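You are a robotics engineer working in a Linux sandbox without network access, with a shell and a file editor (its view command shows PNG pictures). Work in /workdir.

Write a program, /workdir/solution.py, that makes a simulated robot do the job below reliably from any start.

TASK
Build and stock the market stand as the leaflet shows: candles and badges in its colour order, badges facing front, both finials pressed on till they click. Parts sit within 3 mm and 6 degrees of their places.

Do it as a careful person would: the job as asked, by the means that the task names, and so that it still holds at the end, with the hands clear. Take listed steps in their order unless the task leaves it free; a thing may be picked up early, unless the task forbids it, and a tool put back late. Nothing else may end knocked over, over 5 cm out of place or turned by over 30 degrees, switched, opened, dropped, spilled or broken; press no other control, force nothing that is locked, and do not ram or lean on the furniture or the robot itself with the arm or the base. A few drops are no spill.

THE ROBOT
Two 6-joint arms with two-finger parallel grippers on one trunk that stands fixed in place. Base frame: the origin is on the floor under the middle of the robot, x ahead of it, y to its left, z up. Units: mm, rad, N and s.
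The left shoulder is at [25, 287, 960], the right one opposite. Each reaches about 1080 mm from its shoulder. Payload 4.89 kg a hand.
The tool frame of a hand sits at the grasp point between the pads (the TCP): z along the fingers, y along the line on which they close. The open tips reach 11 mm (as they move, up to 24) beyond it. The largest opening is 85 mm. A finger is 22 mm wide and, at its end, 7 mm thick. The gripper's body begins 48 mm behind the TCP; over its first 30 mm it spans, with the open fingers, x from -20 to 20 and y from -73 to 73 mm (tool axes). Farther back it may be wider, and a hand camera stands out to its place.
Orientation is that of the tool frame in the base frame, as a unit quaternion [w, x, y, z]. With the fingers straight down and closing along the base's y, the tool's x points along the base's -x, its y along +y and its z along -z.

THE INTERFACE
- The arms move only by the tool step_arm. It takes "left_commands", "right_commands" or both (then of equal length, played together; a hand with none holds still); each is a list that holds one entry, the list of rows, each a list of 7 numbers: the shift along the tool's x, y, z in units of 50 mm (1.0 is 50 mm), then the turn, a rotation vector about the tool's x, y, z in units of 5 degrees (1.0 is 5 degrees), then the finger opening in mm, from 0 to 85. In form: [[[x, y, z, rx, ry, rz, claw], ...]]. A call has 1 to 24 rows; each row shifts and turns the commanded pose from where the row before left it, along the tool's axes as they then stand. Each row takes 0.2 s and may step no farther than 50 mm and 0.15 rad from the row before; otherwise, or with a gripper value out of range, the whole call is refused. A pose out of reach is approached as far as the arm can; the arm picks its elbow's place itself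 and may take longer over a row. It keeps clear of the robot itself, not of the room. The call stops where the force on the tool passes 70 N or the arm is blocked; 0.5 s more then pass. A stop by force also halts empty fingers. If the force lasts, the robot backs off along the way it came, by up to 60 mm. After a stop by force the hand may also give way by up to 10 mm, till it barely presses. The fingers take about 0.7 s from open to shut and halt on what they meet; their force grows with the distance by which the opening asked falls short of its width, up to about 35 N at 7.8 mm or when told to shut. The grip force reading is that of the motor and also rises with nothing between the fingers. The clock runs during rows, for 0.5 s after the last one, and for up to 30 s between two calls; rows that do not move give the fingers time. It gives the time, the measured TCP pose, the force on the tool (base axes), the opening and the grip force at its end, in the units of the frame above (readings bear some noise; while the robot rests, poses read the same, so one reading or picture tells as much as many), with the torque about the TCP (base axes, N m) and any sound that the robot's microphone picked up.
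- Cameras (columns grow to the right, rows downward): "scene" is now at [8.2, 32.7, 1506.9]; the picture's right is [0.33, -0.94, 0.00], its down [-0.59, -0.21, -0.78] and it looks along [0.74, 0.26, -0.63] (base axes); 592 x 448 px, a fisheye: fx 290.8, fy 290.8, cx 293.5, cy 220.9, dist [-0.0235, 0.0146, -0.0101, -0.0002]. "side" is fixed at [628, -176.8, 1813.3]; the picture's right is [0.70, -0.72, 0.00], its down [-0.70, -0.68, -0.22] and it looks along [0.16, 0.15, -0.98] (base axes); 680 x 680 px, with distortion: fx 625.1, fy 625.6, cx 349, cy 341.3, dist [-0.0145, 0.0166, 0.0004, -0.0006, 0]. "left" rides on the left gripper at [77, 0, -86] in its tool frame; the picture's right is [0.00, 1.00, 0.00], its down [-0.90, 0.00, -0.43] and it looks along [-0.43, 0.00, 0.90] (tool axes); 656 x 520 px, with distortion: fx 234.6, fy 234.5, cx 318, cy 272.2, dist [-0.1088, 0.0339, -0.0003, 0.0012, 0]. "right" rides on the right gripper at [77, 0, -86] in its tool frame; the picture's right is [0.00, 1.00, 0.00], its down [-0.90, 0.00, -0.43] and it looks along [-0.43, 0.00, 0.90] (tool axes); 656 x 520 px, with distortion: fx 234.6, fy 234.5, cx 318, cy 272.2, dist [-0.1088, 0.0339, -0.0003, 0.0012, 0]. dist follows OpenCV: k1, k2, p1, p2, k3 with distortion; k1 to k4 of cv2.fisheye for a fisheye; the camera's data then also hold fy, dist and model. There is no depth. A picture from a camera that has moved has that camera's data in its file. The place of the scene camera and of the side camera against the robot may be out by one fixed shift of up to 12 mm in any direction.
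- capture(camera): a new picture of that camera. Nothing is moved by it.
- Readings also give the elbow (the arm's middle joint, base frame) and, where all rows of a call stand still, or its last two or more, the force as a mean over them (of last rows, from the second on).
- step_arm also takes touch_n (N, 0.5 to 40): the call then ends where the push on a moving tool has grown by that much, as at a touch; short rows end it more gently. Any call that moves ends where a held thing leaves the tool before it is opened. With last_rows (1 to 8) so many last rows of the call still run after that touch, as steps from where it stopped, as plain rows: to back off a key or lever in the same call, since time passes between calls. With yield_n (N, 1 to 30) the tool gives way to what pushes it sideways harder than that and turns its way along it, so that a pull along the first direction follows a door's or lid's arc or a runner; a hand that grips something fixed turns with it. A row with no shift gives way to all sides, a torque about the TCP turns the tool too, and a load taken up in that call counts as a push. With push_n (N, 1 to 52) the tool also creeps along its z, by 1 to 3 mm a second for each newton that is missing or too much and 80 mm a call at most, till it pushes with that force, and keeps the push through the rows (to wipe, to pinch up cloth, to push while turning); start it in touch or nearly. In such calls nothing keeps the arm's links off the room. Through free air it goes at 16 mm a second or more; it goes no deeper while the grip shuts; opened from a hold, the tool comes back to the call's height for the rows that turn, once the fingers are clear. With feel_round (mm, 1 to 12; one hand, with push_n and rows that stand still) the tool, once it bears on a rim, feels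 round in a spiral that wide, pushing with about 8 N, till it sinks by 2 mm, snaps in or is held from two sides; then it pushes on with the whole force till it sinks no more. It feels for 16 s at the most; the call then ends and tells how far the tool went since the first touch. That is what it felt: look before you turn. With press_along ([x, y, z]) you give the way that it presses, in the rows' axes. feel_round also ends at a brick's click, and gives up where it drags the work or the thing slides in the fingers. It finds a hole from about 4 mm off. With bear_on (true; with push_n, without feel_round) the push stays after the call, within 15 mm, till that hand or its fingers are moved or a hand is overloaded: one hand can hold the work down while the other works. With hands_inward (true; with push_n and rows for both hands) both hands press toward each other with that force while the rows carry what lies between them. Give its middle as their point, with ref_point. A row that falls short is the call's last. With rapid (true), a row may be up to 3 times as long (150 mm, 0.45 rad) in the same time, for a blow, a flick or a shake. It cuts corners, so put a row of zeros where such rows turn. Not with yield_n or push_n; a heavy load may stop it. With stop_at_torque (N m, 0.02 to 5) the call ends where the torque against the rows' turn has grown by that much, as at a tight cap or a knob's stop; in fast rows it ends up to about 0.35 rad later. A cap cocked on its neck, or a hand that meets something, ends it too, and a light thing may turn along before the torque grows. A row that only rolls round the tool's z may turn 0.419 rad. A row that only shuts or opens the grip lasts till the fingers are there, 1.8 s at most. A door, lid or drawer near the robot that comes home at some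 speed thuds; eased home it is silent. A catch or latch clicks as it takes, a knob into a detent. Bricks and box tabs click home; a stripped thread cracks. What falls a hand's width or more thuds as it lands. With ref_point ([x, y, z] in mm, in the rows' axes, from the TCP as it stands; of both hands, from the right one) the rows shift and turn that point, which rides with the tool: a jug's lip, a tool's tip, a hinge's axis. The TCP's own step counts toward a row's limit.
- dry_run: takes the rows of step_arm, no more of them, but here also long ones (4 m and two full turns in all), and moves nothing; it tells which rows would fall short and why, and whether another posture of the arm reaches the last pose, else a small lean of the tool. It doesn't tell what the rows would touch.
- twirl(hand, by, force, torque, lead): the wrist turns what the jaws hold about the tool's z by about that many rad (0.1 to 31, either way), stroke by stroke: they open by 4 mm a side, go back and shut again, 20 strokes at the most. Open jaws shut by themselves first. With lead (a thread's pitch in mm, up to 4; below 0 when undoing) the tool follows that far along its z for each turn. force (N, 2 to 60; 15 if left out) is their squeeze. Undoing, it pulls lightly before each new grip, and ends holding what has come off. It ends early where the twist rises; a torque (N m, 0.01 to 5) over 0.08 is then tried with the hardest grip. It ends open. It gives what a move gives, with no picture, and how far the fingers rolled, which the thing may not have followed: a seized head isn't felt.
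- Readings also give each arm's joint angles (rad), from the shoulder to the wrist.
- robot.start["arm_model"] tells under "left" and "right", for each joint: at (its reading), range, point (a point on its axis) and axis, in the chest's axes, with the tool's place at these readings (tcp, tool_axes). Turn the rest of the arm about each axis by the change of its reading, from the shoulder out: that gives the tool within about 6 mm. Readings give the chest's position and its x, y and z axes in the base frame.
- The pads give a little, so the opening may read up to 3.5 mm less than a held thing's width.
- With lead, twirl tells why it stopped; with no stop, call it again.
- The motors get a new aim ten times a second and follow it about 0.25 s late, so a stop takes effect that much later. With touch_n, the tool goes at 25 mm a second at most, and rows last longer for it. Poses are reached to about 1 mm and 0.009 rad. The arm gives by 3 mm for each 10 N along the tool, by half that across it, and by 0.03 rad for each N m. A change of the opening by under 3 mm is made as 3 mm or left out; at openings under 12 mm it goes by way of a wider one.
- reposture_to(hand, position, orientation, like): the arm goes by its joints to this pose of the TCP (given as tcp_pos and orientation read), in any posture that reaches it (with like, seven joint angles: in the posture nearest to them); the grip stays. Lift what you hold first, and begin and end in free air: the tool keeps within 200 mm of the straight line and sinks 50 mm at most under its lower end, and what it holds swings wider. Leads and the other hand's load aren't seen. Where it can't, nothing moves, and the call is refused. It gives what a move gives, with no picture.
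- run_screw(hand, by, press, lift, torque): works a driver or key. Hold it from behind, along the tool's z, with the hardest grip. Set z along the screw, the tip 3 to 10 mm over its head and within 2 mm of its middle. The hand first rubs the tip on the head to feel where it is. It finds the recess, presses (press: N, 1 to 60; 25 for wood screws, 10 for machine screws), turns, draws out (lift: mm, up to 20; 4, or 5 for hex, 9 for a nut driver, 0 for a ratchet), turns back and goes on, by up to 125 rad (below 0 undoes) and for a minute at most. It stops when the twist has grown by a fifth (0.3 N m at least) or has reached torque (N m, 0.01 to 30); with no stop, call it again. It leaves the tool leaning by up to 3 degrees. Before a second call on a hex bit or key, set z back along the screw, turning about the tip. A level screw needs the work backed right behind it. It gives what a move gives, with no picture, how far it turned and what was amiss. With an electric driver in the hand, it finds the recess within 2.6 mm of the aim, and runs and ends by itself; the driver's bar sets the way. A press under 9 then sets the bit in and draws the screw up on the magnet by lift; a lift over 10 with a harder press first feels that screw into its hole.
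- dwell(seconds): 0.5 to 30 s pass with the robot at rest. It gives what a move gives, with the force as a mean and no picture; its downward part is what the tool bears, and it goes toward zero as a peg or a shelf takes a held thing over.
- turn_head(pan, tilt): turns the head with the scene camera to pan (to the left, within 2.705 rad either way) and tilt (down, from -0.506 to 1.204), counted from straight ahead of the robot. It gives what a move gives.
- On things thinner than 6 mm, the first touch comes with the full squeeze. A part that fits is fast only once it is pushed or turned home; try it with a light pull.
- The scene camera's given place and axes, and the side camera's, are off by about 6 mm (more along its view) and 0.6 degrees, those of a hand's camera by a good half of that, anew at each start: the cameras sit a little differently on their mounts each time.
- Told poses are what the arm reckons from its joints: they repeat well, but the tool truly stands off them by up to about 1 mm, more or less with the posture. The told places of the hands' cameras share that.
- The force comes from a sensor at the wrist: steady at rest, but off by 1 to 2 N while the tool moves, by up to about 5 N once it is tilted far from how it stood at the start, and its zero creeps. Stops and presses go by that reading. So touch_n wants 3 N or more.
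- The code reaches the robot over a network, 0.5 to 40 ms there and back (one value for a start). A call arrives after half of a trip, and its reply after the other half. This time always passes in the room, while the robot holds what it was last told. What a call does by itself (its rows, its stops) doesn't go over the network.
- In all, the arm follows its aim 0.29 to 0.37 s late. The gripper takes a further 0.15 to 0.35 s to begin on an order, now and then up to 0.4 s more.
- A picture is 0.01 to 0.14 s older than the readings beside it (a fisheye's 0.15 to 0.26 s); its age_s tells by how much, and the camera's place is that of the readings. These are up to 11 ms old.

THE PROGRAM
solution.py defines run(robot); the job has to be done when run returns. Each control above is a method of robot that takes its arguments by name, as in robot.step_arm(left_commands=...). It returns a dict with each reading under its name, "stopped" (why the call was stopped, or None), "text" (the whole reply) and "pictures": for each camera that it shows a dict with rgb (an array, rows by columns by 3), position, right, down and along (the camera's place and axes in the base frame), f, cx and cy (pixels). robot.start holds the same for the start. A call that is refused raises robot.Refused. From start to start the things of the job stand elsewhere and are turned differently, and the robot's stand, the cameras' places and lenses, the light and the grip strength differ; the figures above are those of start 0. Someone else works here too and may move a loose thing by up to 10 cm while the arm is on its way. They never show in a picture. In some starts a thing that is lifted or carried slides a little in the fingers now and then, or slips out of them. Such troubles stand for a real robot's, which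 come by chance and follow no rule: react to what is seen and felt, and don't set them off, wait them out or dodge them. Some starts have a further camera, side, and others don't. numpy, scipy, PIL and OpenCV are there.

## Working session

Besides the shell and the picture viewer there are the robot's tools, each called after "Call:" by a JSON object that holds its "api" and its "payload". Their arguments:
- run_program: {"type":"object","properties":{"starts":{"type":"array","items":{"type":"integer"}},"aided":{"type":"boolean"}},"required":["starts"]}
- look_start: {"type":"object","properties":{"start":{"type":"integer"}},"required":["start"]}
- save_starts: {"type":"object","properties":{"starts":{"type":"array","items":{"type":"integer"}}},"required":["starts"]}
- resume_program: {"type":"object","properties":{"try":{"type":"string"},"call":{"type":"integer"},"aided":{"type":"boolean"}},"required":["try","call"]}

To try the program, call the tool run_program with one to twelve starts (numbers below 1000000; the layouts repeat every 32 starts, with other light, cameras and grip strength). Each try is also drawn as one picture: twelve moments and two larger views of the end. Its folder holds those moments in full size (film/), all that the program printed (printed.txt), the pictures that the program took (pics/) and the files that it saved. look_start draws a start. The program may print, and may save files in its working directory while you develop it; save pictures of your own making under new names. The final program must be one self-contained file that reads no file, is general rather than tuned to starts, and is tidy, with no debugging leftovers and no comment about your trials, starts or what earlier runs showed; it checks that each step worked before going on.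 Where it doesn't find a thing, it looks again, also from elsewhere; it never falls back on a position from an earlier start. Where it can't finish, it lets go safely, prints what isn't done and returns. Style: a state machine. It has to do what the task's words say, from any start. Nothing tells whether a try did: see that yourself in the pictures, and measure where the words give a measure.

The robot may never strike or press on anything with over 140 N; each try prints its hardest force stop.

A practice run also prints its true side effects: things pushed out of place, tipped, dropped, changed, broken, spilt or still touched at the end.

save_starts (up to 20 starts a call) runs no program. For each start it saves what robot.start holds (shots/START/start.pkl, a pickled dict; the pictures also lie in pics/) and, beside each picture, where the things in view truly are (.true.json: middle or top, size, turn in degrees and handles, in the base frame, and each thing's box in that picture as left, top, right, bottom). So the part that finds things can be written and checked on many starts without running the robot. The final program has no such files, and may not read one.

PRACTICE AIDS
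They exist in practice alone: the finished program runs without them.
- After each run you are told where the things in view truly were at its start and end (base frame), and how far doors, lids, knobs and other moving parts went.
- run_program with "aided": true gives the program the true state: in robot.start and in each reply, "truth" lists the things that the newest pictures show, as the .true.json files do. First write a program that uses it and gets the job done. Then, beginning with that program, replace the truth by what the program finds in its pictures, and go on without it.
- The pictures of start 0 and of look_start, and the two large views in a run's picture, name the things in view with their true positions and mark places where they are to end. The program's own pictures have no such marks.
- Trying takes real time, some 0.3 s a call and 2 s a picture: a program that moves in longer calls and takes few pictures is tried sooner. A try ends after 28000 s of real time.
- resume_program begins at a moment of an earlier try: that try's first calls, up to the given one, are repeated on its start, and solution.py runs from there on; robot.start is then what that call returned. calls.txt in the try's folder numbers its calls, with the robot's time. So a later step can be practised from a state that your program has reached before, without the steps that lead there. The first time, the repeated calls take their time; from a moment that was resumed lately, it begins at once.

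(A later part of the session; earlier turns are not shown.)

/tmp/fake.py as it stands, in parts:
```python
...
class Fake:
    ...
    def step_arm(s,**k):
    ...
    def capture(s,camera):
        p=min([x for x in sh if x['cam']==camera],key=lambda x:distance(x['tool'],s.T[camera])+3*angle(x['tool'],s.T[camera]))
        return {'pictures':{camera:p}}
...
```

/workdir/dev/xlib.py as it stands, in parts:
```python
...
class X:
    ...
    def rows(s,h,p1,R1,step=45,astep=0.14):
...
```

```bash
cd /workdir && cat src/g_job.py | grep -v '#dev$' | sed -n 381,740p
```

```text
        held, before = inverse(hand.tool) @ plan.part.world() @ plan.pick_turn, hand.force
        if plan.grip.grounded:          # fingers that miss a flat part must not shut against the ground
            hand.grip(plan.grip.width - 3)
        if not plan.grip.grounded or hand.opening > plan.grip.width - 1.5:
            hand.grip(0.0)
        if hand.claw or not -4 < hand.opening - plan.grip.width < 2:
            raise Trouble("the fingers did not close on the part")
        if plan.part is self.base:
            return self.slide
        hand.take(plan.part, plan.grip.squared(held))
        return self.lift

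    def lift(self):
        hand, plan = self.hand, self.plan
        if not self.draw_out(FIRST_LIFT):
            hand.let_go()
            raise Trouble("the part does not come free")
        away = way_out(hand.tool, plan.slant) * plan.clear
        if np.hypot(*away[:2]) > 5:
            hand.glide(away, 5.0, touch_n=6)
        if self.goal is not None:
            return self.set_down
        # A part held by the pads' corners creeps out of them till it is upright, so there is no time to show it.
        return self.bring if plan.grip.grounded or plan.grip in HANDLING[plan.part.kind].grips else self.show

    def show(self):
        """Hold the part up before the other hand's camera, which sees from the side how it lies in the fingers."""
        hand, other, part = self.hand, self.other_hand(self.hand), self.plan.part
        self.travel(hand, tool_pose((560, 20 * hand.sign, 1060)))
        views = [hand.look()]
        other.claw = 20.0
        self.travel(other, tool_pose((575, 140 * other.sign, 1055), 0, 0, -35 * other.sign))
        views.append(other.look())
        self.park(other)
        hand.take(part, part.pose)
        track_load(views, part, self.things)
        part.home, part.play = part.pose, np.minimum(part.play, 0.4)
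        return self.replan

    # ----- states: seating it -----

    def seated_tool(self, height):
        """The tool's pose with the held part this high over its seat."""
        return shift(z=height) @ self.step.seat() @ self.plan.seat_turn @ inverse(self.plan.part.pose)

    def seat_axes(self):
        return self.step.seat() @ self.plan.seat_turn

    def offset(self):
        """The held part's position from its seat, in the axes that it will have there."""
        return (inverse(self.seat_axes()) @ self.plan.part.world())[:3, 3]

    def bring(self):
        """Carry the part over all that stands on the base, and see that the base is still there."""
        hand, step = self.hand, self.step
        low = step.depth + SAG
        high = top_of([thing for thing in self.things if step.root in thing.lineage()]) + SAG - step.seat()[2, 3]
        for height in (high, low) if high > low + 12 else (low,):
            self.travel(hand, hand.within_reach(self.seated_tool(height)))
            self.sight()
        self.misses = []
        return self.gauge

    def hover(self, aside, height):
        """Shift the held part to this place over its seat."""
        for _ in range(2):
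            miss = (self.seat_axes() @ pose((*aside, height)) - self.plan.part.world())[:3, 3]
            if np.hypot(*miss[:2]) > 0.45 or abs(miss[2]) > 1.5:
                self.hand.glide(miss)

    def sink(self, force, floors, beyond=4.5):
        """Lower the held part till it bears with the force, or is held up when a little beyond one of the floors."""
        hand = self.hand
        for floor in floors:
            now = self.offset()[2]
            heights = np.arange(floor - beyond, now - 0.5, 1.5)
            heights = np.r_[heights[heights < floor + 6], heights[heights >= floor + 6][::2]][::-1]
            if len(heights):
                hand.follow([shift(z=height - now) @ hand.tool for height in heights], touch_n=force)
                if hand.bears():
                    break
        return self.offset()[2]

    def rest_on_rim(self):
        """Take the held part to be level and at the height of the rim of its seat."""
        part, tool = self.plan.part, self.hand.tool
        swing = np.cross(part.pose[:3, 2], tool[2, :3])[1]
        part.pose = pose(PAD_MIDDLE) @ pose(axes=spin(swing * EY)) @ pose(-PAD_MIDDLE) @ part.pose
        part.home = part.pose = inverse(tool) @ shift(z=self.step.depth - self.offset()[2]) @ part.world()

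    def gauge(self):
        """Rest the part on the rim of its seat. That levels it and tells its height, so a look shows the rest."""
        hand, part, step = self.hand, self.plan.part, self.step
        beside = HANDLING[part.kind].beside
        aside = pose(self.seat_axes()[:3, :2] @ (beside or (0, 0)))
        height = max(self.offset()[2], step.depth + 4) if beside else step.depth + 8
        while hand.strain(aside @ self.seated_tool(height)) == np.inf and height > step.depth + 8:
            height -= 4
        if not hand.go(aside @ self.seated_tool(height), touch_n=8):
            raise Trouble("the part met something")
        hand.free_force = hand.force
        if not beside or self.sink(8, (step.depth,), 8.0) < step.depth - 6:
            self.sight()
            return self.insert
        self.rest_on_rim()
        view = self.sight(resting=True)
        self.rest_on_rim()
        fit([view], {part: part.play * (1, 1, 0.05, 1, 0.1, 1)}, self.things, (6, 3, 2))
        part.home = part.pose
        return self.insert

    def insert(self):
        """Lower the part into its seat; where it lands on a ledge, hop round till it goes on.

        A part that spans two supports and lands on one dips onto the other, which then goes along with the hops.
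        """
        hand, step, hop = self.hand, self.step, self.step.depth + 2.5
        hand.sounds = ""
        hand.rise(hop + 0.5 - self.offset()[2])
        if angle(hand.tool, self.seated_tool(0)) > 0.4:
            hand.go(pose(self.seat_axes()[:3, :2] @ likeliest_spot(self.misses)) @ self.seated_tool(hop + 0.5))
        dip = 5.0 if len(step.supports) > 1 else 1.5
        for _ in range(8 if len(step.supports) > 1 else 4):
            self.hover(likeliest_spot(self.misses), hop)
            height = self.sink(9, (*step.ledges, 0), 7.5 if step.kind == "side" else 4.5)
            if height < {"finial": 6.5, "side": 4.5}.get(step.kind, min(step.ledges) / 4):
                return self.settle
            self.misses.append(self.offset()[:2])
            ledge = min(step.ledges, key=lambda level: abs(level - height))
            if not ledge - dip < height < ledge + 1.5:
                break
            hop = min(ledge + 2.5, height + 4)
        if len(self.misses) >= 8 + 4 * self.mishaps or not self.draw_out(max(step.depth - height, 0) + 4 + 2 * dip):
            raise Trouble("the part does not go in")
        return self.gauge

    def settle(self):
        """Push a finial, or a side that sticks, on as far as the fingers' hold allows."""
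        kind = self.step.kind
        if (kind == "finial" and "snap" not in self.hand.sounds) or (kind == "side" and self.offset()[2] > 2.2):
            self.sink(16, (0,))
        self.step.clicked = "snap" in self.hand.sounds
        return self.release

    def release(self):
        part, step = self.plan.part, self.step
        step.proud = self.offset()[2] > 2.2
        self.hand.let_go()
        part.seat(step.seat(), step.carrier())
        step.part, step.presses = part, 0
        self.withdraw()
        return self.verify

    def lose(self, step, why):
        """Take it that a step's part is no longer in its seat."""
        self.lost, step.part = step.part, None
        self.lost.lay(self.lost.world())
        raise Trouble(why)

    def verify(self):
        """See that the part sits in its place; press it down where that is in doubt or where it has to click."""
        step, part, view = self.step, self.step.part, self.step_aside()
        if track([view], step.root, self.things) < 0.5:
            raise Trouble(f"the {step.root.kind} is not where it was")
        if is_missing([view], part, self.things):
            self.lose(step, "the part did not stay in its seat")
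        doubtful = step.proud or agreement([view], [part], self.things) < 0.5
        if step.presses < (2 if step.kind == "finial" and not step.clicked else 1 if doubtful else 0):
            return self.press_down
        if step.root is self.base:
            self.mishaps = 0
        return self.choose

    def press_down(self):
        """Press on top of the part with the shut fingers, which also tells how high it stands."""
        step = self.step
        step.presses += 1
        step.part.seat(step.seat(), step.carrier())
        hand, T = plan_press(step.part, self.hands, self.things)
        self.use(hand)
        hand.claw, hand.sounds = 0.0, ""
        self.travel(hand, hand.within_reach(shift(z=step.depth + 8) @ T))
        view = hand.look()
        track([view], step.root, self.things)
        hand.trust(view)
        T = plan_press(step.part, [hand], self.things)[1]
        if hand.go(shift(z=5) @ T, 3.0, touch_n=4):
            hand.rise(-10, 1.5, touch_n=4)
        for force in (28, 40, 52) if step.kind == "finial" else (10,):
            if "snap" not in hand.sounds and hand.tool[2, 3] > T[2, 3] - 4:
                hand.press(force)
        height = hand.tool[2, 3] - T[2, 3]
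        hand.rise(30, 10)
        hand.grip(30.0)
        step.clicked |= "snap" in hand.sounds
        if abs(height) > 3.5 and not step.clicked:
            self.lose(step, "the part does not sit right")
        step.proud = False
        return self.verify

    # ----- states: putting things right, and ending -----

    def recover(self):
        """Draw the hand clear, look where things are now, and go on from there."""
        hand, plan, step = self.hand, self.plan, self.step
        self.mishaps += 1
        if self.mishaps > MAX_MISHAPS:
            return self.give_up
        if not self.steps:
            return self.survey
        if hand.load and self.goal is not None and self.find_resting_place():
            return self.set_down
        if hand.load:
            sunk = step.depth + 9 - self.offset()[2]
            if sunk > 2 and np.hypot(*self.offset()[:2]) < 10 and not self.draw_out(sunk):
                return self.release
            self.find_again(step.root)
            return self.show
        if plan and hand is plan.hand and distance(hand.tool, self.grip_pose()) < plan.clear:
            self.withdraw(plan.slant)
        if plan and plan.part is not self.base and not step.part:
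            self.lost = plan.part
        self.find_again(self.base)
        if self.lost:
            return self.search
        if step and step.part:
            return self.verify
        return self.choose if self.steps[0].part else self.make_room

    def replan(self):
        """Go on with the held part. Where its seat has got out of reach, put it into the tray or onto the table."""
        hand, part = self.hand, self.plan.part
        handling, obstacles = HANDLING[part.kind], obstacles_of(self.things, but=part)
        for step in [self.step] + self.stopovers(part):
            tools, strains = handling.strains(hand, step.seat(), inverse(part.pose))
            cost, i = roomiest(hand, tools, strains, self.plan.grip.width + 4, obstacles)
            if cost < np.inf:
                self.step, self.plan.seat_turn = step, handling.turns[i]
                return self.bring
        if not self.find_resting_place():
            raise Trouble("the seat is out of reach")
        return self.set_down

    def find_resting_place(self):
        """Make a free place on the table the goal for the held part, if the hand reaches one."""
        hand, part = self.hand, self.hand.load
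        stance = pose(axes=spin(np.cross(hand.tool[:3, 2], -EZ)) @ part.world()[:3, :3])
        rests = resting_poses(part, [stance], part.middle(), self.things, self.room_at)
        self.goal = next((T for T in rests if hand.strain(T @ inverse(part.pose)) < np.inf), None)
        self.plan.seat_turn = np.eye(4)
        return self.goal is not None

    def set_down(self):
        """Lay the held part on the table at the goal."""
        hand = self.hand
        T = self.goal @ self.plan.seat_turn @ inverse(hand.load.pose)
        self.travel(hand, hand.within_reach(shift(z=SAG) @ T))
        if hand.go(shift(z=4) @ T, 3.5, touch_n=5):
            hand.rise(-8, 1.5, touch_n=5)
        self.lost, self.mishaps = hand.load, self.mishaps + 1
        hand.let_go()
        self.withdraw()
        return self.search

    def views_round(self, part, height):
        hand = self.left if part.middle()[1] > 60 else self.right
        hand.claw = 20.0
        return self.circle(hand, part, (0, -65, 65), height)

    def seek(self, views, part):
        """Whether the views show the part somewhere on the table, and closer ones bear that out."""
        last = part.world()
        return (seek_part(views, part, last, self.things, self.area)
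                and seek_part(views + self.views_round(part, 880), part, last, self.things, around(part.middle(), 60)))

    def search(self):
        """Look for a part that is not where it was taken to be: round its old place, then all over the table."""
        part, step, self.plan, self.goal = self.lost, self.step, None, None
        if distance(part.world(), self.tray.pose) < 260:
            self.use(self.right)
            self.find_again(self.tray)
        views = self.views_round(part, 960)
        track(views, part, self.things)
        if presence(views, part, self.things) < 0.7 or agreement(views, [part], self.things) < 0.85:
            if not (self.seek(views, part) or self.seek(self.tour(self.left) + self.tour(self.right), part)):
                raise Trouble("the part is not to be seen")
        self.lost = None
        if not part.parent:
            rest(part, self.things)
        if part in self.tray_places and is_at(part, self.tray.pose @ self.tray_places[part]):
            part.seat(self.tray.pose @ self.tray_places[part], self.tray)
        elif is_at(part, step.seat()):
            part.seat(step.seat(), step.carrier())
            step.part, step.proud, step.presses = part, True, 0
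            return self.verify
        return self.choose if self.steps[0].part or not part.parent else self.make_room

    def inspect(self):
        """Look the finished stand over; a part that is no longer in its place is fetched again."""
        views = self.circle(self.hand, self.base, (0, -60, 60), 1000)
        if track(views, self.base, self.things) < 0.5:
            raise Trouble("the stand is not where it was")
        for self.step in self.steps:
            if is_missing(views, self.step.part, self.things):
                self.lose(self.step, "the part is no longer in its seat")
        self.step = None
        return self.finish

    def finish(self):
        for hand in self.hands:
            self.park(hand)
        loose = sum(step.kind == "finial" and not step.clicked for step in self.steps)
        print(f"Not done: no click was heard from {loose} finial(s)." if loose else "The stand is built and stocked.")

    def give_up(self):
        """Say what is left, lay down what is held, and draw the arms back."""
        print("Not done:", ", ".join(str(step) for step in self.steps if not step.part) or "the last check")
        if self.hand and self.hand.load and self.find_resting_place():
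            self.set_down()
        for hand in self.hands:
            self.park(hand)


def run(robot):
    Job(robot).run()
```

```bash
cd /workdir && cat > dev/dither.py <<'EOF'
import numpy as np
from scipy.spatial.transform import Rotation as Ro
def run(robot):
    st={'r':robot.start}
    def cur():
        r=st['r']; q=r['left_orientation']; return np.array(r['left_tcp_pos']),Ro.from_quat([*q[1:],q[0]])
    def go(p,R,step=30):
        p0,R0=cur(); rv=(R0.inv()*R).as_rotvec()
        n=int(max(np.linalg.norm(p-p0)/step,np.linalg.norm(rv)/0.12))+1; rows=[]
        for i in range(n):
            Ri=R0*Ro.from_rotvec(rv*i/n)
            rows.append([*map(float,Ri.inv().apply((p-p0)/n)/50),*map(float,np.degrees(rv/n)/5),0.0])
        for i in range(0,n,24): st['r']=robot.step_arm(left_commands=[rows[i:i+24]])
    def truth(cam): return robot.capture(camera=cam)['truth']
    st['r']=robot.dwell(seconds=0.5)
    t=truth('scene'); b=next(x for x in t if 'base' in x['name'])
    print('tilts',[(x['name'],x['tilt']) for x in t if x['tilt']])
    Z=Ro.from_euler('z',b['yaw'],degrees=True); c=np.array(b['centre'])
    R=Ro.from_euler('z',b['yaw']+90,degrees=True)*Ro.from_euler('y',-20,degrees=True)*Ro.from_quat([0,1,0,0])
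    def tip(x,y,z): return c+Z.apply([x,y,z])-R.apply([0,0,24])
    go(tip(-50,-110,250),R); go(tip(-50,-95,40),R,20); go(tip(-50,-95,0),R,6); go(tip(-50,-82,0),R,3)
    NOM={'stepped side':[(-125,0,58),(125,0,58)],'badge shelf':[(0,30,98)],'candle shelf':[(0,-30,62)],'sign post':[(-100,30,156.5),(100,30,156.5)],'stall sign':[(0,30,192)],
         'badge card':[(44*i-66,28,123) for i in range(4)],'stall candle':[(54*i-81,-30,62.5) for i in range(4)]}
    acc={}
    for k in range(30):
        go(tip(-50+0.5*k,-82+0.9*k,0),R,0.4)
        t=truth('scene'); b=next(x for x in t if 'base' in x['name']); Zk=Ro.from_euler('z',b['yaw'],degrees=True)
        if k%10==9: print(b['centre'],b['yaw'])
        for x in t:
            if x['name'] in NOM:
                p=Zk.inv().apply(np.array(x['centre'])-b['centre'])+(0,-1,10)
                q=min(NOM[x['name']],key=lambda q:np.linalg.norm(p-q)); acc.setdefault((x['name'],q[0]),[]).append(p-q)
    for k,v in acc.items(): print(k,len(v),np.mean(v,0)[:2].round(2),round(float(np.linalg.norm(np.mean(v,0)[:2])),2))
    print('tilts',[(x['name'],x['tilt']) for x in t if x['tilt']])
EOF
cp dev/dither.py solution.py; tail -1 runs/024_start204/calls.txt runs/024_start208/calls.txt runs/024_start201/calls.txt 2>/dev/null || for s in 204 208 201; do tail -n1 runs/024_start$s/calls.txt; done
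```

```text
574 794.0 s step_arm
652 906.1 s step_arm
595 850.1 s step_arm
```

Call:
{"api": "resume_program", "payload": {"try": "024_start204", "call": 574, "aided": true}}

```text
start 204: the program ran to its end; ended at 846 s after 66 calls; force stops 0; side effects: stall foot is still touched; picture: runs/025_start204/film.png
truly, at the start (base frame, mm): stall stand base middle [771.0, 106.0, 750.0], turned -121.0 degrees; stepped side middle [900.0, -240.0, 794.0], turned -90.0 degrees; stepped side middle [900.0, -295.0, 794.0], turned -90.0 degrees; badge shelf middle [800.0, 390.0, 762.0], turned 0.0 degrees; candle shelf middle [800.0, 480.0, 762.0], turned 0.0 degrees; badge card middle [707.0, -176.0, 772.0], turned -90.0 degrees; badge card middle [707.0, -292.0, 772.0], turned -90.0 degrees; badge card middle [707.0, -118.0, 772.0], turned -90.0 degrees; badge card middle [707.0, -234.0, 772.0], turned -90.0 degrees; stall candle middle [775.0, -234.0, 786.0], turned -90.0 degrees; stall candle middle [775.0, -118.0, 786.0], turned -90.0 degrees; stall candle middle [775.0, -292.0, 786.0], turned -90.0 degrees; stall candle middle [775.0, -176.0, 786.0], turned -90.0 degrees; sign post middle [945.0, -115.0, 809.0], turned -90.0 degrees; sign post middle [945.0, -175.0, 809.0], turned -90.0 degrees; stall sign middle [693.0, 316.0, 773.0], turned 7.0 degrees
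truly, at the end (base frame, mm): stall stand base middle [702.0, 81.0, 750.0], turned -96.0 degrees; stepped side middle [689.0, -44.0, 798.0], turned -96.0 degrees; stepped side middle [716.0, 205.0, 798.0], turned -96.0 degrees; badge shelf middle [732.0, 77.0, 838.0], turned -96.0 degrees; candle shelf middle [672.0, 84.0, 802.0], turned -96.0 degrees; badge card middle [735.0, 143.0, 863.0], turned -96.0 degrees; badge card middle [730.0, 99.0, 863.0], turned -96.0 degrees; badge card middle [726.0, 55.0, 863.0], turned -96.0 degrees; badge card middle [721.0, 11.0, 863.0], turned -96.0 degrees; stall candle middle [680.0, 164.0, 802.0], turned -81.0 degrees; stall candle middle [674.0, 110.0, 802.0], turned -81.0 degrees; stall candle middle [669.0, 57.0, 802.0], turned -81.0 degrees; stall candle middle [663.0, 3.0, 802.0], turned -96.0 degrees; sign post middle [721.0, -23.0, 896.0], turned -51.0 degrees; sign post middle [743.0, 176.0, 896.0], turned -51.0 degrees; stall sign middle [732.0, 77.0, 932.0], turned -96.0 degrees
tilts [('badge card', 5), ('badge card', 5), ('badge card', 5), ('badge card', 5)]
[686.0, 84.0, 750.0] -92.0
[694.0, 83.0, 750.0] -94.0
[702.0, 81.0, 750.0] -96.0
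('stepped side', 125) 30 [ 0.28 -0.49] 0.56
('stepped side', -125) 30 [ 0.24 -0.62] 0.66
('badge shelf', 0) 30 [ 0.49 -0.94] 1.06
('candle shelf', 0) 30 [ 0.22 -1.09] 1.11
('badge card', -66) 30 [-0.02 -2.91] 2.91
('badge card', -22) 30 [ 0.74 -2.91] 3.01
('badge card', 22) 30 [ 0.78 -2.62] 2.74
('badge card', 66) 30 [ 0.82 -2.69] 2.82
('stall candle', -81) 30 [ 0.43 -2.01] 2.06
('stall candle', -27) 30 [ 0.36 -2.18] 2.21
('stall candle', 27) 30 [-0.34 -1.49] 1.53
('stall candle', 81) 30 [ 0.63 -1.79] 1.9
('sign post', 100) 30 [ 0.53 -0.79] 0.95
('sign post', -100) 30 [ 0.54 -0.92] 1.06
('stall sign', 0) 30 [ 0.09 -1.03] 1.04
tilts [('badge card', 5), ('badge card', 5), ('badge card', 5), ('badge card', 5)]
```

```bash
cd /workdir && cp /tmp/final_024.py solution.py && sed -e "s/    print(f\[0\],'worst.*/    print(f[0],int(yaw0),'dy',ds[:,1].round(1),'\\\\n          dx',ds[:,0].round(1))/" dev/chk.py > /tmp/chk2.py && sed -i '1a np.set_printoptions(linewidth=200,suppress=True)' /tmp/chk2.py && python /tmp/chk2.py < dev/end024.txt; cat src/e_arm.py | grep -v '#dev$'
```

```text
200 -105 dy [ 0.   0.2  0.  -0.8 -1.8 -1.4 -1.2 -1.8 -1.6 -1.7 -1.9 -0.8  0.8  0.2  0. ] 
          dx [ 0.5 -0.1  0.   0.7  0.8  1.2  0.6  1.3  1.2  1.   0.9  1.4  0.2 -0.4  0. ]
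201 -101 dy [-0.  -0.2 -0.6 -0.6 -2.9 -2.6 -2.4 -2.4 -1.4 -1.6 -1.9 -1.6 -0.1 -0.9 -0.6] 
          dx [-0.3 -1.  -0.6 -0.6 -0.9 -0.2  0.5  0.2  0.2 -0.8 -1.9  0.   0.  -0.2 -0.6]
202 0 dy [ 0.9  0.1  0.   0.  -1.6 -1.2 -1.8 -1.4  0.3 -0.2 -0.8 -1.3 -0.1  1.1  0. ] 
          dx [ 1.   1.   0.7  0.3 -0.2 -0.2 -0.2 -0.2  0.2  0.3 -0.7  1.3  0.7 -0.3  0.7]
203 -53 dy [-0.1 -0.3 -0.2 -0.8 -2.  -2.  -0.6 -2.2 -0.2 -0.4 -1.2 -1.4  0.5 -0.7  0.6] 
          dx [0.6 0.6 0.6 1.4 0.  1.  1.8 1.6 1.6 1.2 1.6 1.2 1.2 1.4 1.2]
204 -91 dy [-0.9 -1.1 -1.  -1.  -2.6 -3.2 -2.8 -2.4 -1.7 -2.2 -1.8 -2.3 -1.1 -0.9 -1. ] 
          dx [ 0.  -0.   0.7  0.3 -0.2  0.8  0.8  0.8  0.3  0.3  0.3  1.3  0.7  0.7  0.7]
205 -96 dy [-0.4 -0.5  0.2 -1.1 -1.3 -1.9 -1.5 -1.2 -2.  -0.6 -1.3 -2.   0.2  0.4  0.2] 
          dx [0.3 0.6 0.9 1.  0.9 1.2 1.4 1.6 1.7 1.8 2.1 1.5 1.4 1.4 0.9]
206 -92 dy [ 0.5  0.5  1.  -0.   0.1  1.1 -1.  -1.1 -0.6 -0.2 -0.8 -0.5  1.4  0.6  2. ] 
          dx [-0.2  0.1 -0.4  0.3 -0.3 -0.3 -0.2 -0.2  0.2  0.2  0.3  0.4 -0.3 -0.5 -0.4]
207 -104 dy [-0.5 -0.5 -0.2 -0.8 -1.7 -2.2 -2.  -2.5 -1.1 -2.1 -2.2 -1.3 -0.3  0.1  0.8] 
          dx [ 0.3 -0.6 -0.3  0.1  0.7  1.1  0.2  0.6 -0.2  0.6  1.2  1.5  0.6 -0.2 -0.5]
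208 -79 dy [-0.5 -0.5 -0.6 -1.6 -2.1 -2.7 -1.9 -2.1 -1.5 -2.6 -2.7 -1.8 -0.3 -0.9  0.4] 
          dx [ 0.3 -0.1  0.7  0.3 -0.1  1.6  1.5  1.2  0.9  0.6  0.5  0.7  0.5  0.9  0.9]
209 -12 dy [-0.7 -0.5 -0.4 -0.6 -1.9 -2.1 -2.1 -1.  -1.3 -0.3 -1.2 -0.1 -0.9  0.1 -0.4] 
          dx [-0.7 -0.5 -0.3  0.1  0.1 -1.  -1.  -0.3 -0.5 -0.6 -0.3 -0.3 -0.  -0.5 -0.3]
210 -108 dy [-0.  -0.1  0.3 -0.4 -1.6 -2.5 -2.1 -1.7 -1.  -1.3 -1.1 -1.5 -0.3  0.   0.3] 
          dx [-0.2 -0.4 -0.5 -0.1  0.6 -0.1 -0.1 -0.2  0.3  1.   0.4  1.2 -0.6 -0.2 -0.5]
211 -161 dy [-0.3 -0.4 -0.3 -0.4 -0.  -0.4 -1.7 -1.1 -1.3 -1.1 -1.6 -1.7  0.2  0.1 -0.3] 
          dx [-0.5 -0.1 -0.1 -0.6 -0.2  0.1  0.   0.6 -0.2  0.8  0.6 -0.6 -0.3  0.5 -0.1]
side [ 0.02 -0.23  0.  ] [0.52 0.45 0.  ]
teal [ 0.13 -0.14  0.  ] [0.55 0.5  0.  ]
pink [ 0.26 -0.68  0.  ] [0.54 0.43 0.  ]
badge [ 0.38 -1.72  0.  ] [0.73 0.81 0.  ]
candle [ 0.55 -1.3  -0.48] [0.8  0.68 0.14]
post [ 0.28 -0.03 -0.5 ] [0.65 0.65 0.  ]
sign [0.17 0.17 0.  ] [0.65 0.74 0.  ]
# ---------------------------------------------------------------------------
# The arms
# ---------------------------------------------------------------------------

DOWN = turn(EY, 180)            # the tool with its fingers down and its camera on the robot's side
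ARM_LENGTH = 817.0              # upper arm and forearm
WRIST_LINK, TOOL_LENGTH = 100.0, 242.0
MAX_STRETCH = ARM_LENGTH - 9.0
MAX_ROLL, MAX_LEAN = 168.0, 70.0
STIFFNESS = 3.3                 # N for each mm that the arm gives
PAD_MIDDLE = np.array([0, 0, 12.0])
WRIST_BOX = np.array([[0, 0, 0, 55, 55, 55]], float)


class Trouble(Exception):
    """A step did not work out."""


def tool_pose(position, yaw=0.0, tilt=0.0, cant=0.0):
    """Tilt swings the fingers away from the camera's side; cant swings them along the closing line."""
    return pose(position) @ turn(EZ, yaw) @ turn((cant, -tilt, 0), 1) @ DOWN


def tool_angles(T):
    upright = T @ DOWN
    swing = unit(np.cross(EZ, upright[:3, 2])) * lean_of(upright)
    yaw = yaw_of(turn(swing, -1) @ upright)
    cant, pitch, _ = carry(turn(EZ, -yaw), swing)
    return np.array([yaw, -pitch, cant])


def way_out(T, slant):
    """The way along which the open fingers leave a part at the tool pose T: so many degrees off the steepest."""
    up = EZ - T[2, 1] * T[:3, 1]
    return carry(turn(T[:3, 1], slant), unit(up) if np.linalg.norm(up) > 0.7 else -T[:3, 2])


class Hand:
    """One arm with its gripper and camera."""

    def __init__(self, robot, name):
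        self.robot, self.name = robot, name
        self.sign = 1.0 if name == "left" else -1.0
        start, model = robot.start, robot.start["arm_model"][name]
        points = np.array(model["point"], float)
        self.shoulder = points[0] + start["chest position"]
        self.offset = float((points[5] - points[0]) @ np.array(model["axis"][1]))
        u, _, vt = np.linalg.svd(np.array(model["tool_axes"], float).T)
        self.told_mount = inverse(pose(start[name + "_tcp_pos"], u @ vt)) @ camera_pose(start["pictures"][name])
        self.mount, self.gain = self.told_mount.copy(), np.ones(3, np.float32)
        self.claw, self.load, self.skew, self.sounds = 85.0, None, np.eye(4), ""
        self.note(start)
        self.free_force = self.force        # the last reading with nothing touched

    def note(self, reply):
        w, x, y, z = reply[self.name + "_orientation"]
        self.tool = pose(reply[self.name + "_tcp_pos"], Rotation.from_quat([x, y, z, w]).as_matrix()) @ self.skew
        self.force = np.array(reply[self.name + "_force"], float)
        self.opening = float(reply[self.name + "_opening"])
        self.stopped = reply.get("stopped")
        self.sounds += reply.get("heard") or ""

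    def posture(self, T):
        """Stretch of the arm, roll of the last joint, and the places of the wrist's joints, for tool poses."""
        x, z = T[..., :3, 0], T[..., :3, 2]
        wrist = T[..., :3, 3] - TOOL_LENGTH * z
        dx, dy = wrist[..., 0] - self.shoulder[0], wrist[..., 1] - self.shoulder[1]
        heading = np.arctan2(dy, dx) - np.arcsin(np.clip(self.offset / np.hypot(dx, dy), -1, 1))
        across = np.stack([-np.sin(heading), np.cos(heading), 0 * heading], -1)
        link = unit(np.cross(z, across))
        knuckle = wrist - WRIST_LINK * link
        forearm_end = knuckle - self.offset * across
        roll = np.degrees(np.arctan2((np.cross(link, x) * z).sum(-1), -(link * x).sum(-1)))
        return np.linalg.norm(forearm_end - self.shoulder, axis=-1), roll, (knuckle, forearm_end)

    def strain(self, T):
        """How awkward tool poses are for the arm; endless where it cannot reach them."""
        stretch, roll, (knuckle, forearm_end) = self.posture(T)
        lean = np.degrees(np.arccos(np.clip(-T[..., 2, 2], -1, 1)))
        sideways = np.abs((unit(knuckle - forearm_end) * T[..., :3, 2]).sum(-1))
        cost = (np.maximum(stretch - 750, 0) / 45) ** 2 + (np.maximum(np.abs(roll) - 135, 0) / 25) ** 2
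        cost = cost + (roll / 250) ** 2 + (np.maximum(lean - 48, 0) / 12) ** 2
        fits = (stretch <= MAX_STRETCH) & (np.abs(roll) <= MAX_ROLL) & (lean <= MAX_LEAN) & (sideways < 0.88)
        return np.where(fits, cost, np.inf)

    def within_reach(self, T):
        """The pose, drawn level toward the shoulder as far as is needed to reach it."""
        for _ in range(8):
            excess = self.posture(T)[0] - MAX_STRETCH
            if excess <= 0:
                break
            T = pose(unit((self.shoulder - T[:3, 3]) * (1, 1, 0)) * (excess + 1.0)) @ T
        return T

    def solids(self, T, opening):
        wrist = [(pose(point), WRIST_BOX) for point in self.posture(T)[2]]
        return [(T, np.vstack([finger_boxes(opening), HAND_BODY]))] + wrist

    def line(self, A, B, step=45.0):
        """Poses from A to B, turning the way round that the last joint allows."""
        first, last = tool_angles(A), tool_angles(B)
        wanted = self.posture(B)[1] - self.posture(A)[1]
        change = last - first
        change[0] -= 360 * np.round((change[0] - wanted) / 360)
        count = int(max(1, np.ceil(distance(A, B) / step), np.ceil(np.abs(change).sum() / 8.0)))
        poses = [tool_pose(A[:3, 3] + s * (B[:3, 3] - A[:3, 3]), *(first + s * change))
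                 for s in np.arange(1, count + 1) / count]
        return [self.within_reach(T) for T in poses[:-1]] + [B]

    def follow(self, poses, **options):
        """Go through the poses; False where the move was stopped."""
        rows, last = [], self.tool
        for T in poses:
            twist = twist_between(last, T)
            count = int(max(1, np.ceil(np.linalg.norm(twist[:3]) / 49), np.ceil(np.linalg.norm(twist[3:]) / 0.145)))
            for i in range(count):
                along = spin(twist[3:] * i / count).T @ twist[:3]
                rows.append([*along / count / 50, *np.degrees(twist[3:]) / count / 5])
            last = T
        for chunk in np.array_split(np.array(rows), -(-len(rows) // 24)):
            self.send(chunk, **options)
            if self.stopped:
                return False
        return True

    def send(self, rows, **options):
        commands = [[[float(v) for v in row] + [float(self.claw)] for row in rows]]
        self.note(self.robot.step_arm(**{self.name + "_commands": commands}, **options))
        if self.load and (self.opening < 1.0 or "left the tool" in (self.stopped or "")):
            self.let_go()
            raise Trouble("the part slipped out of the fingers")

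    def go(self, T, step=45.0, **options):
        return self.follow(self.line(self.tool, T, step), **options)

    def glide(self, offset, step=45.0, **options):
        """Shift the tool without turning it."""
        count = int(np.ceil(max(np.linalg.norm(offset), 0.1) / step))
        return self.follow([pose(np.array(offset) * (i + 1) / count) @ self.tool for i in range(count)], **options)

    def rise(self, height, step=45.0, **options):
        return self.glide((self.within_reach(shift(z=height) @ self.tool) - self.tool)[:3, 3], step, **options)

    def press(self, force, **options):
        """Push straight down."""
        self.send(np.zeros((3, 6)), push_n=force, press_along=[float(v) for v in -self.tool[2, :3]], **options)

    def bears(self):
        """Whether something under the hand has stopped it or holds it up."""
        return bool(self.stopped) or self.force[2] > self.free_force[2] + 2.2

    def grip(self, opening):
        self.claw = opening
        self.send(np.zeros((1, 6)))

    def take(self, thing, held):
        """From now on the thing rides with the tool, at the pose held, and slides about the pads if at all."""
        closing = np.abs(held[1, :3])
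        thing.lay(held, np.r_[1.5 - 1.1 * closing, 0.4 + 1.6 * closing])
        self.load, thing.holder, thing.home = thing, self, held
        thing.pivot = carry(inverse(held), PAD_MIDDLE)

    def let_go(self):
        self.load.lay(self.load.world())
        self.load = None

    def look(self):
        return View(self, self.robot.capture(camera=self.name)["pictures"][self.name], self.opening)

    def trust(self, view):
        """Take the tool to be where a fitted view, just taken, has it."""
        self.skew = inverse(view.told_tool) @ view.tool
        self.tool = view.tool
```

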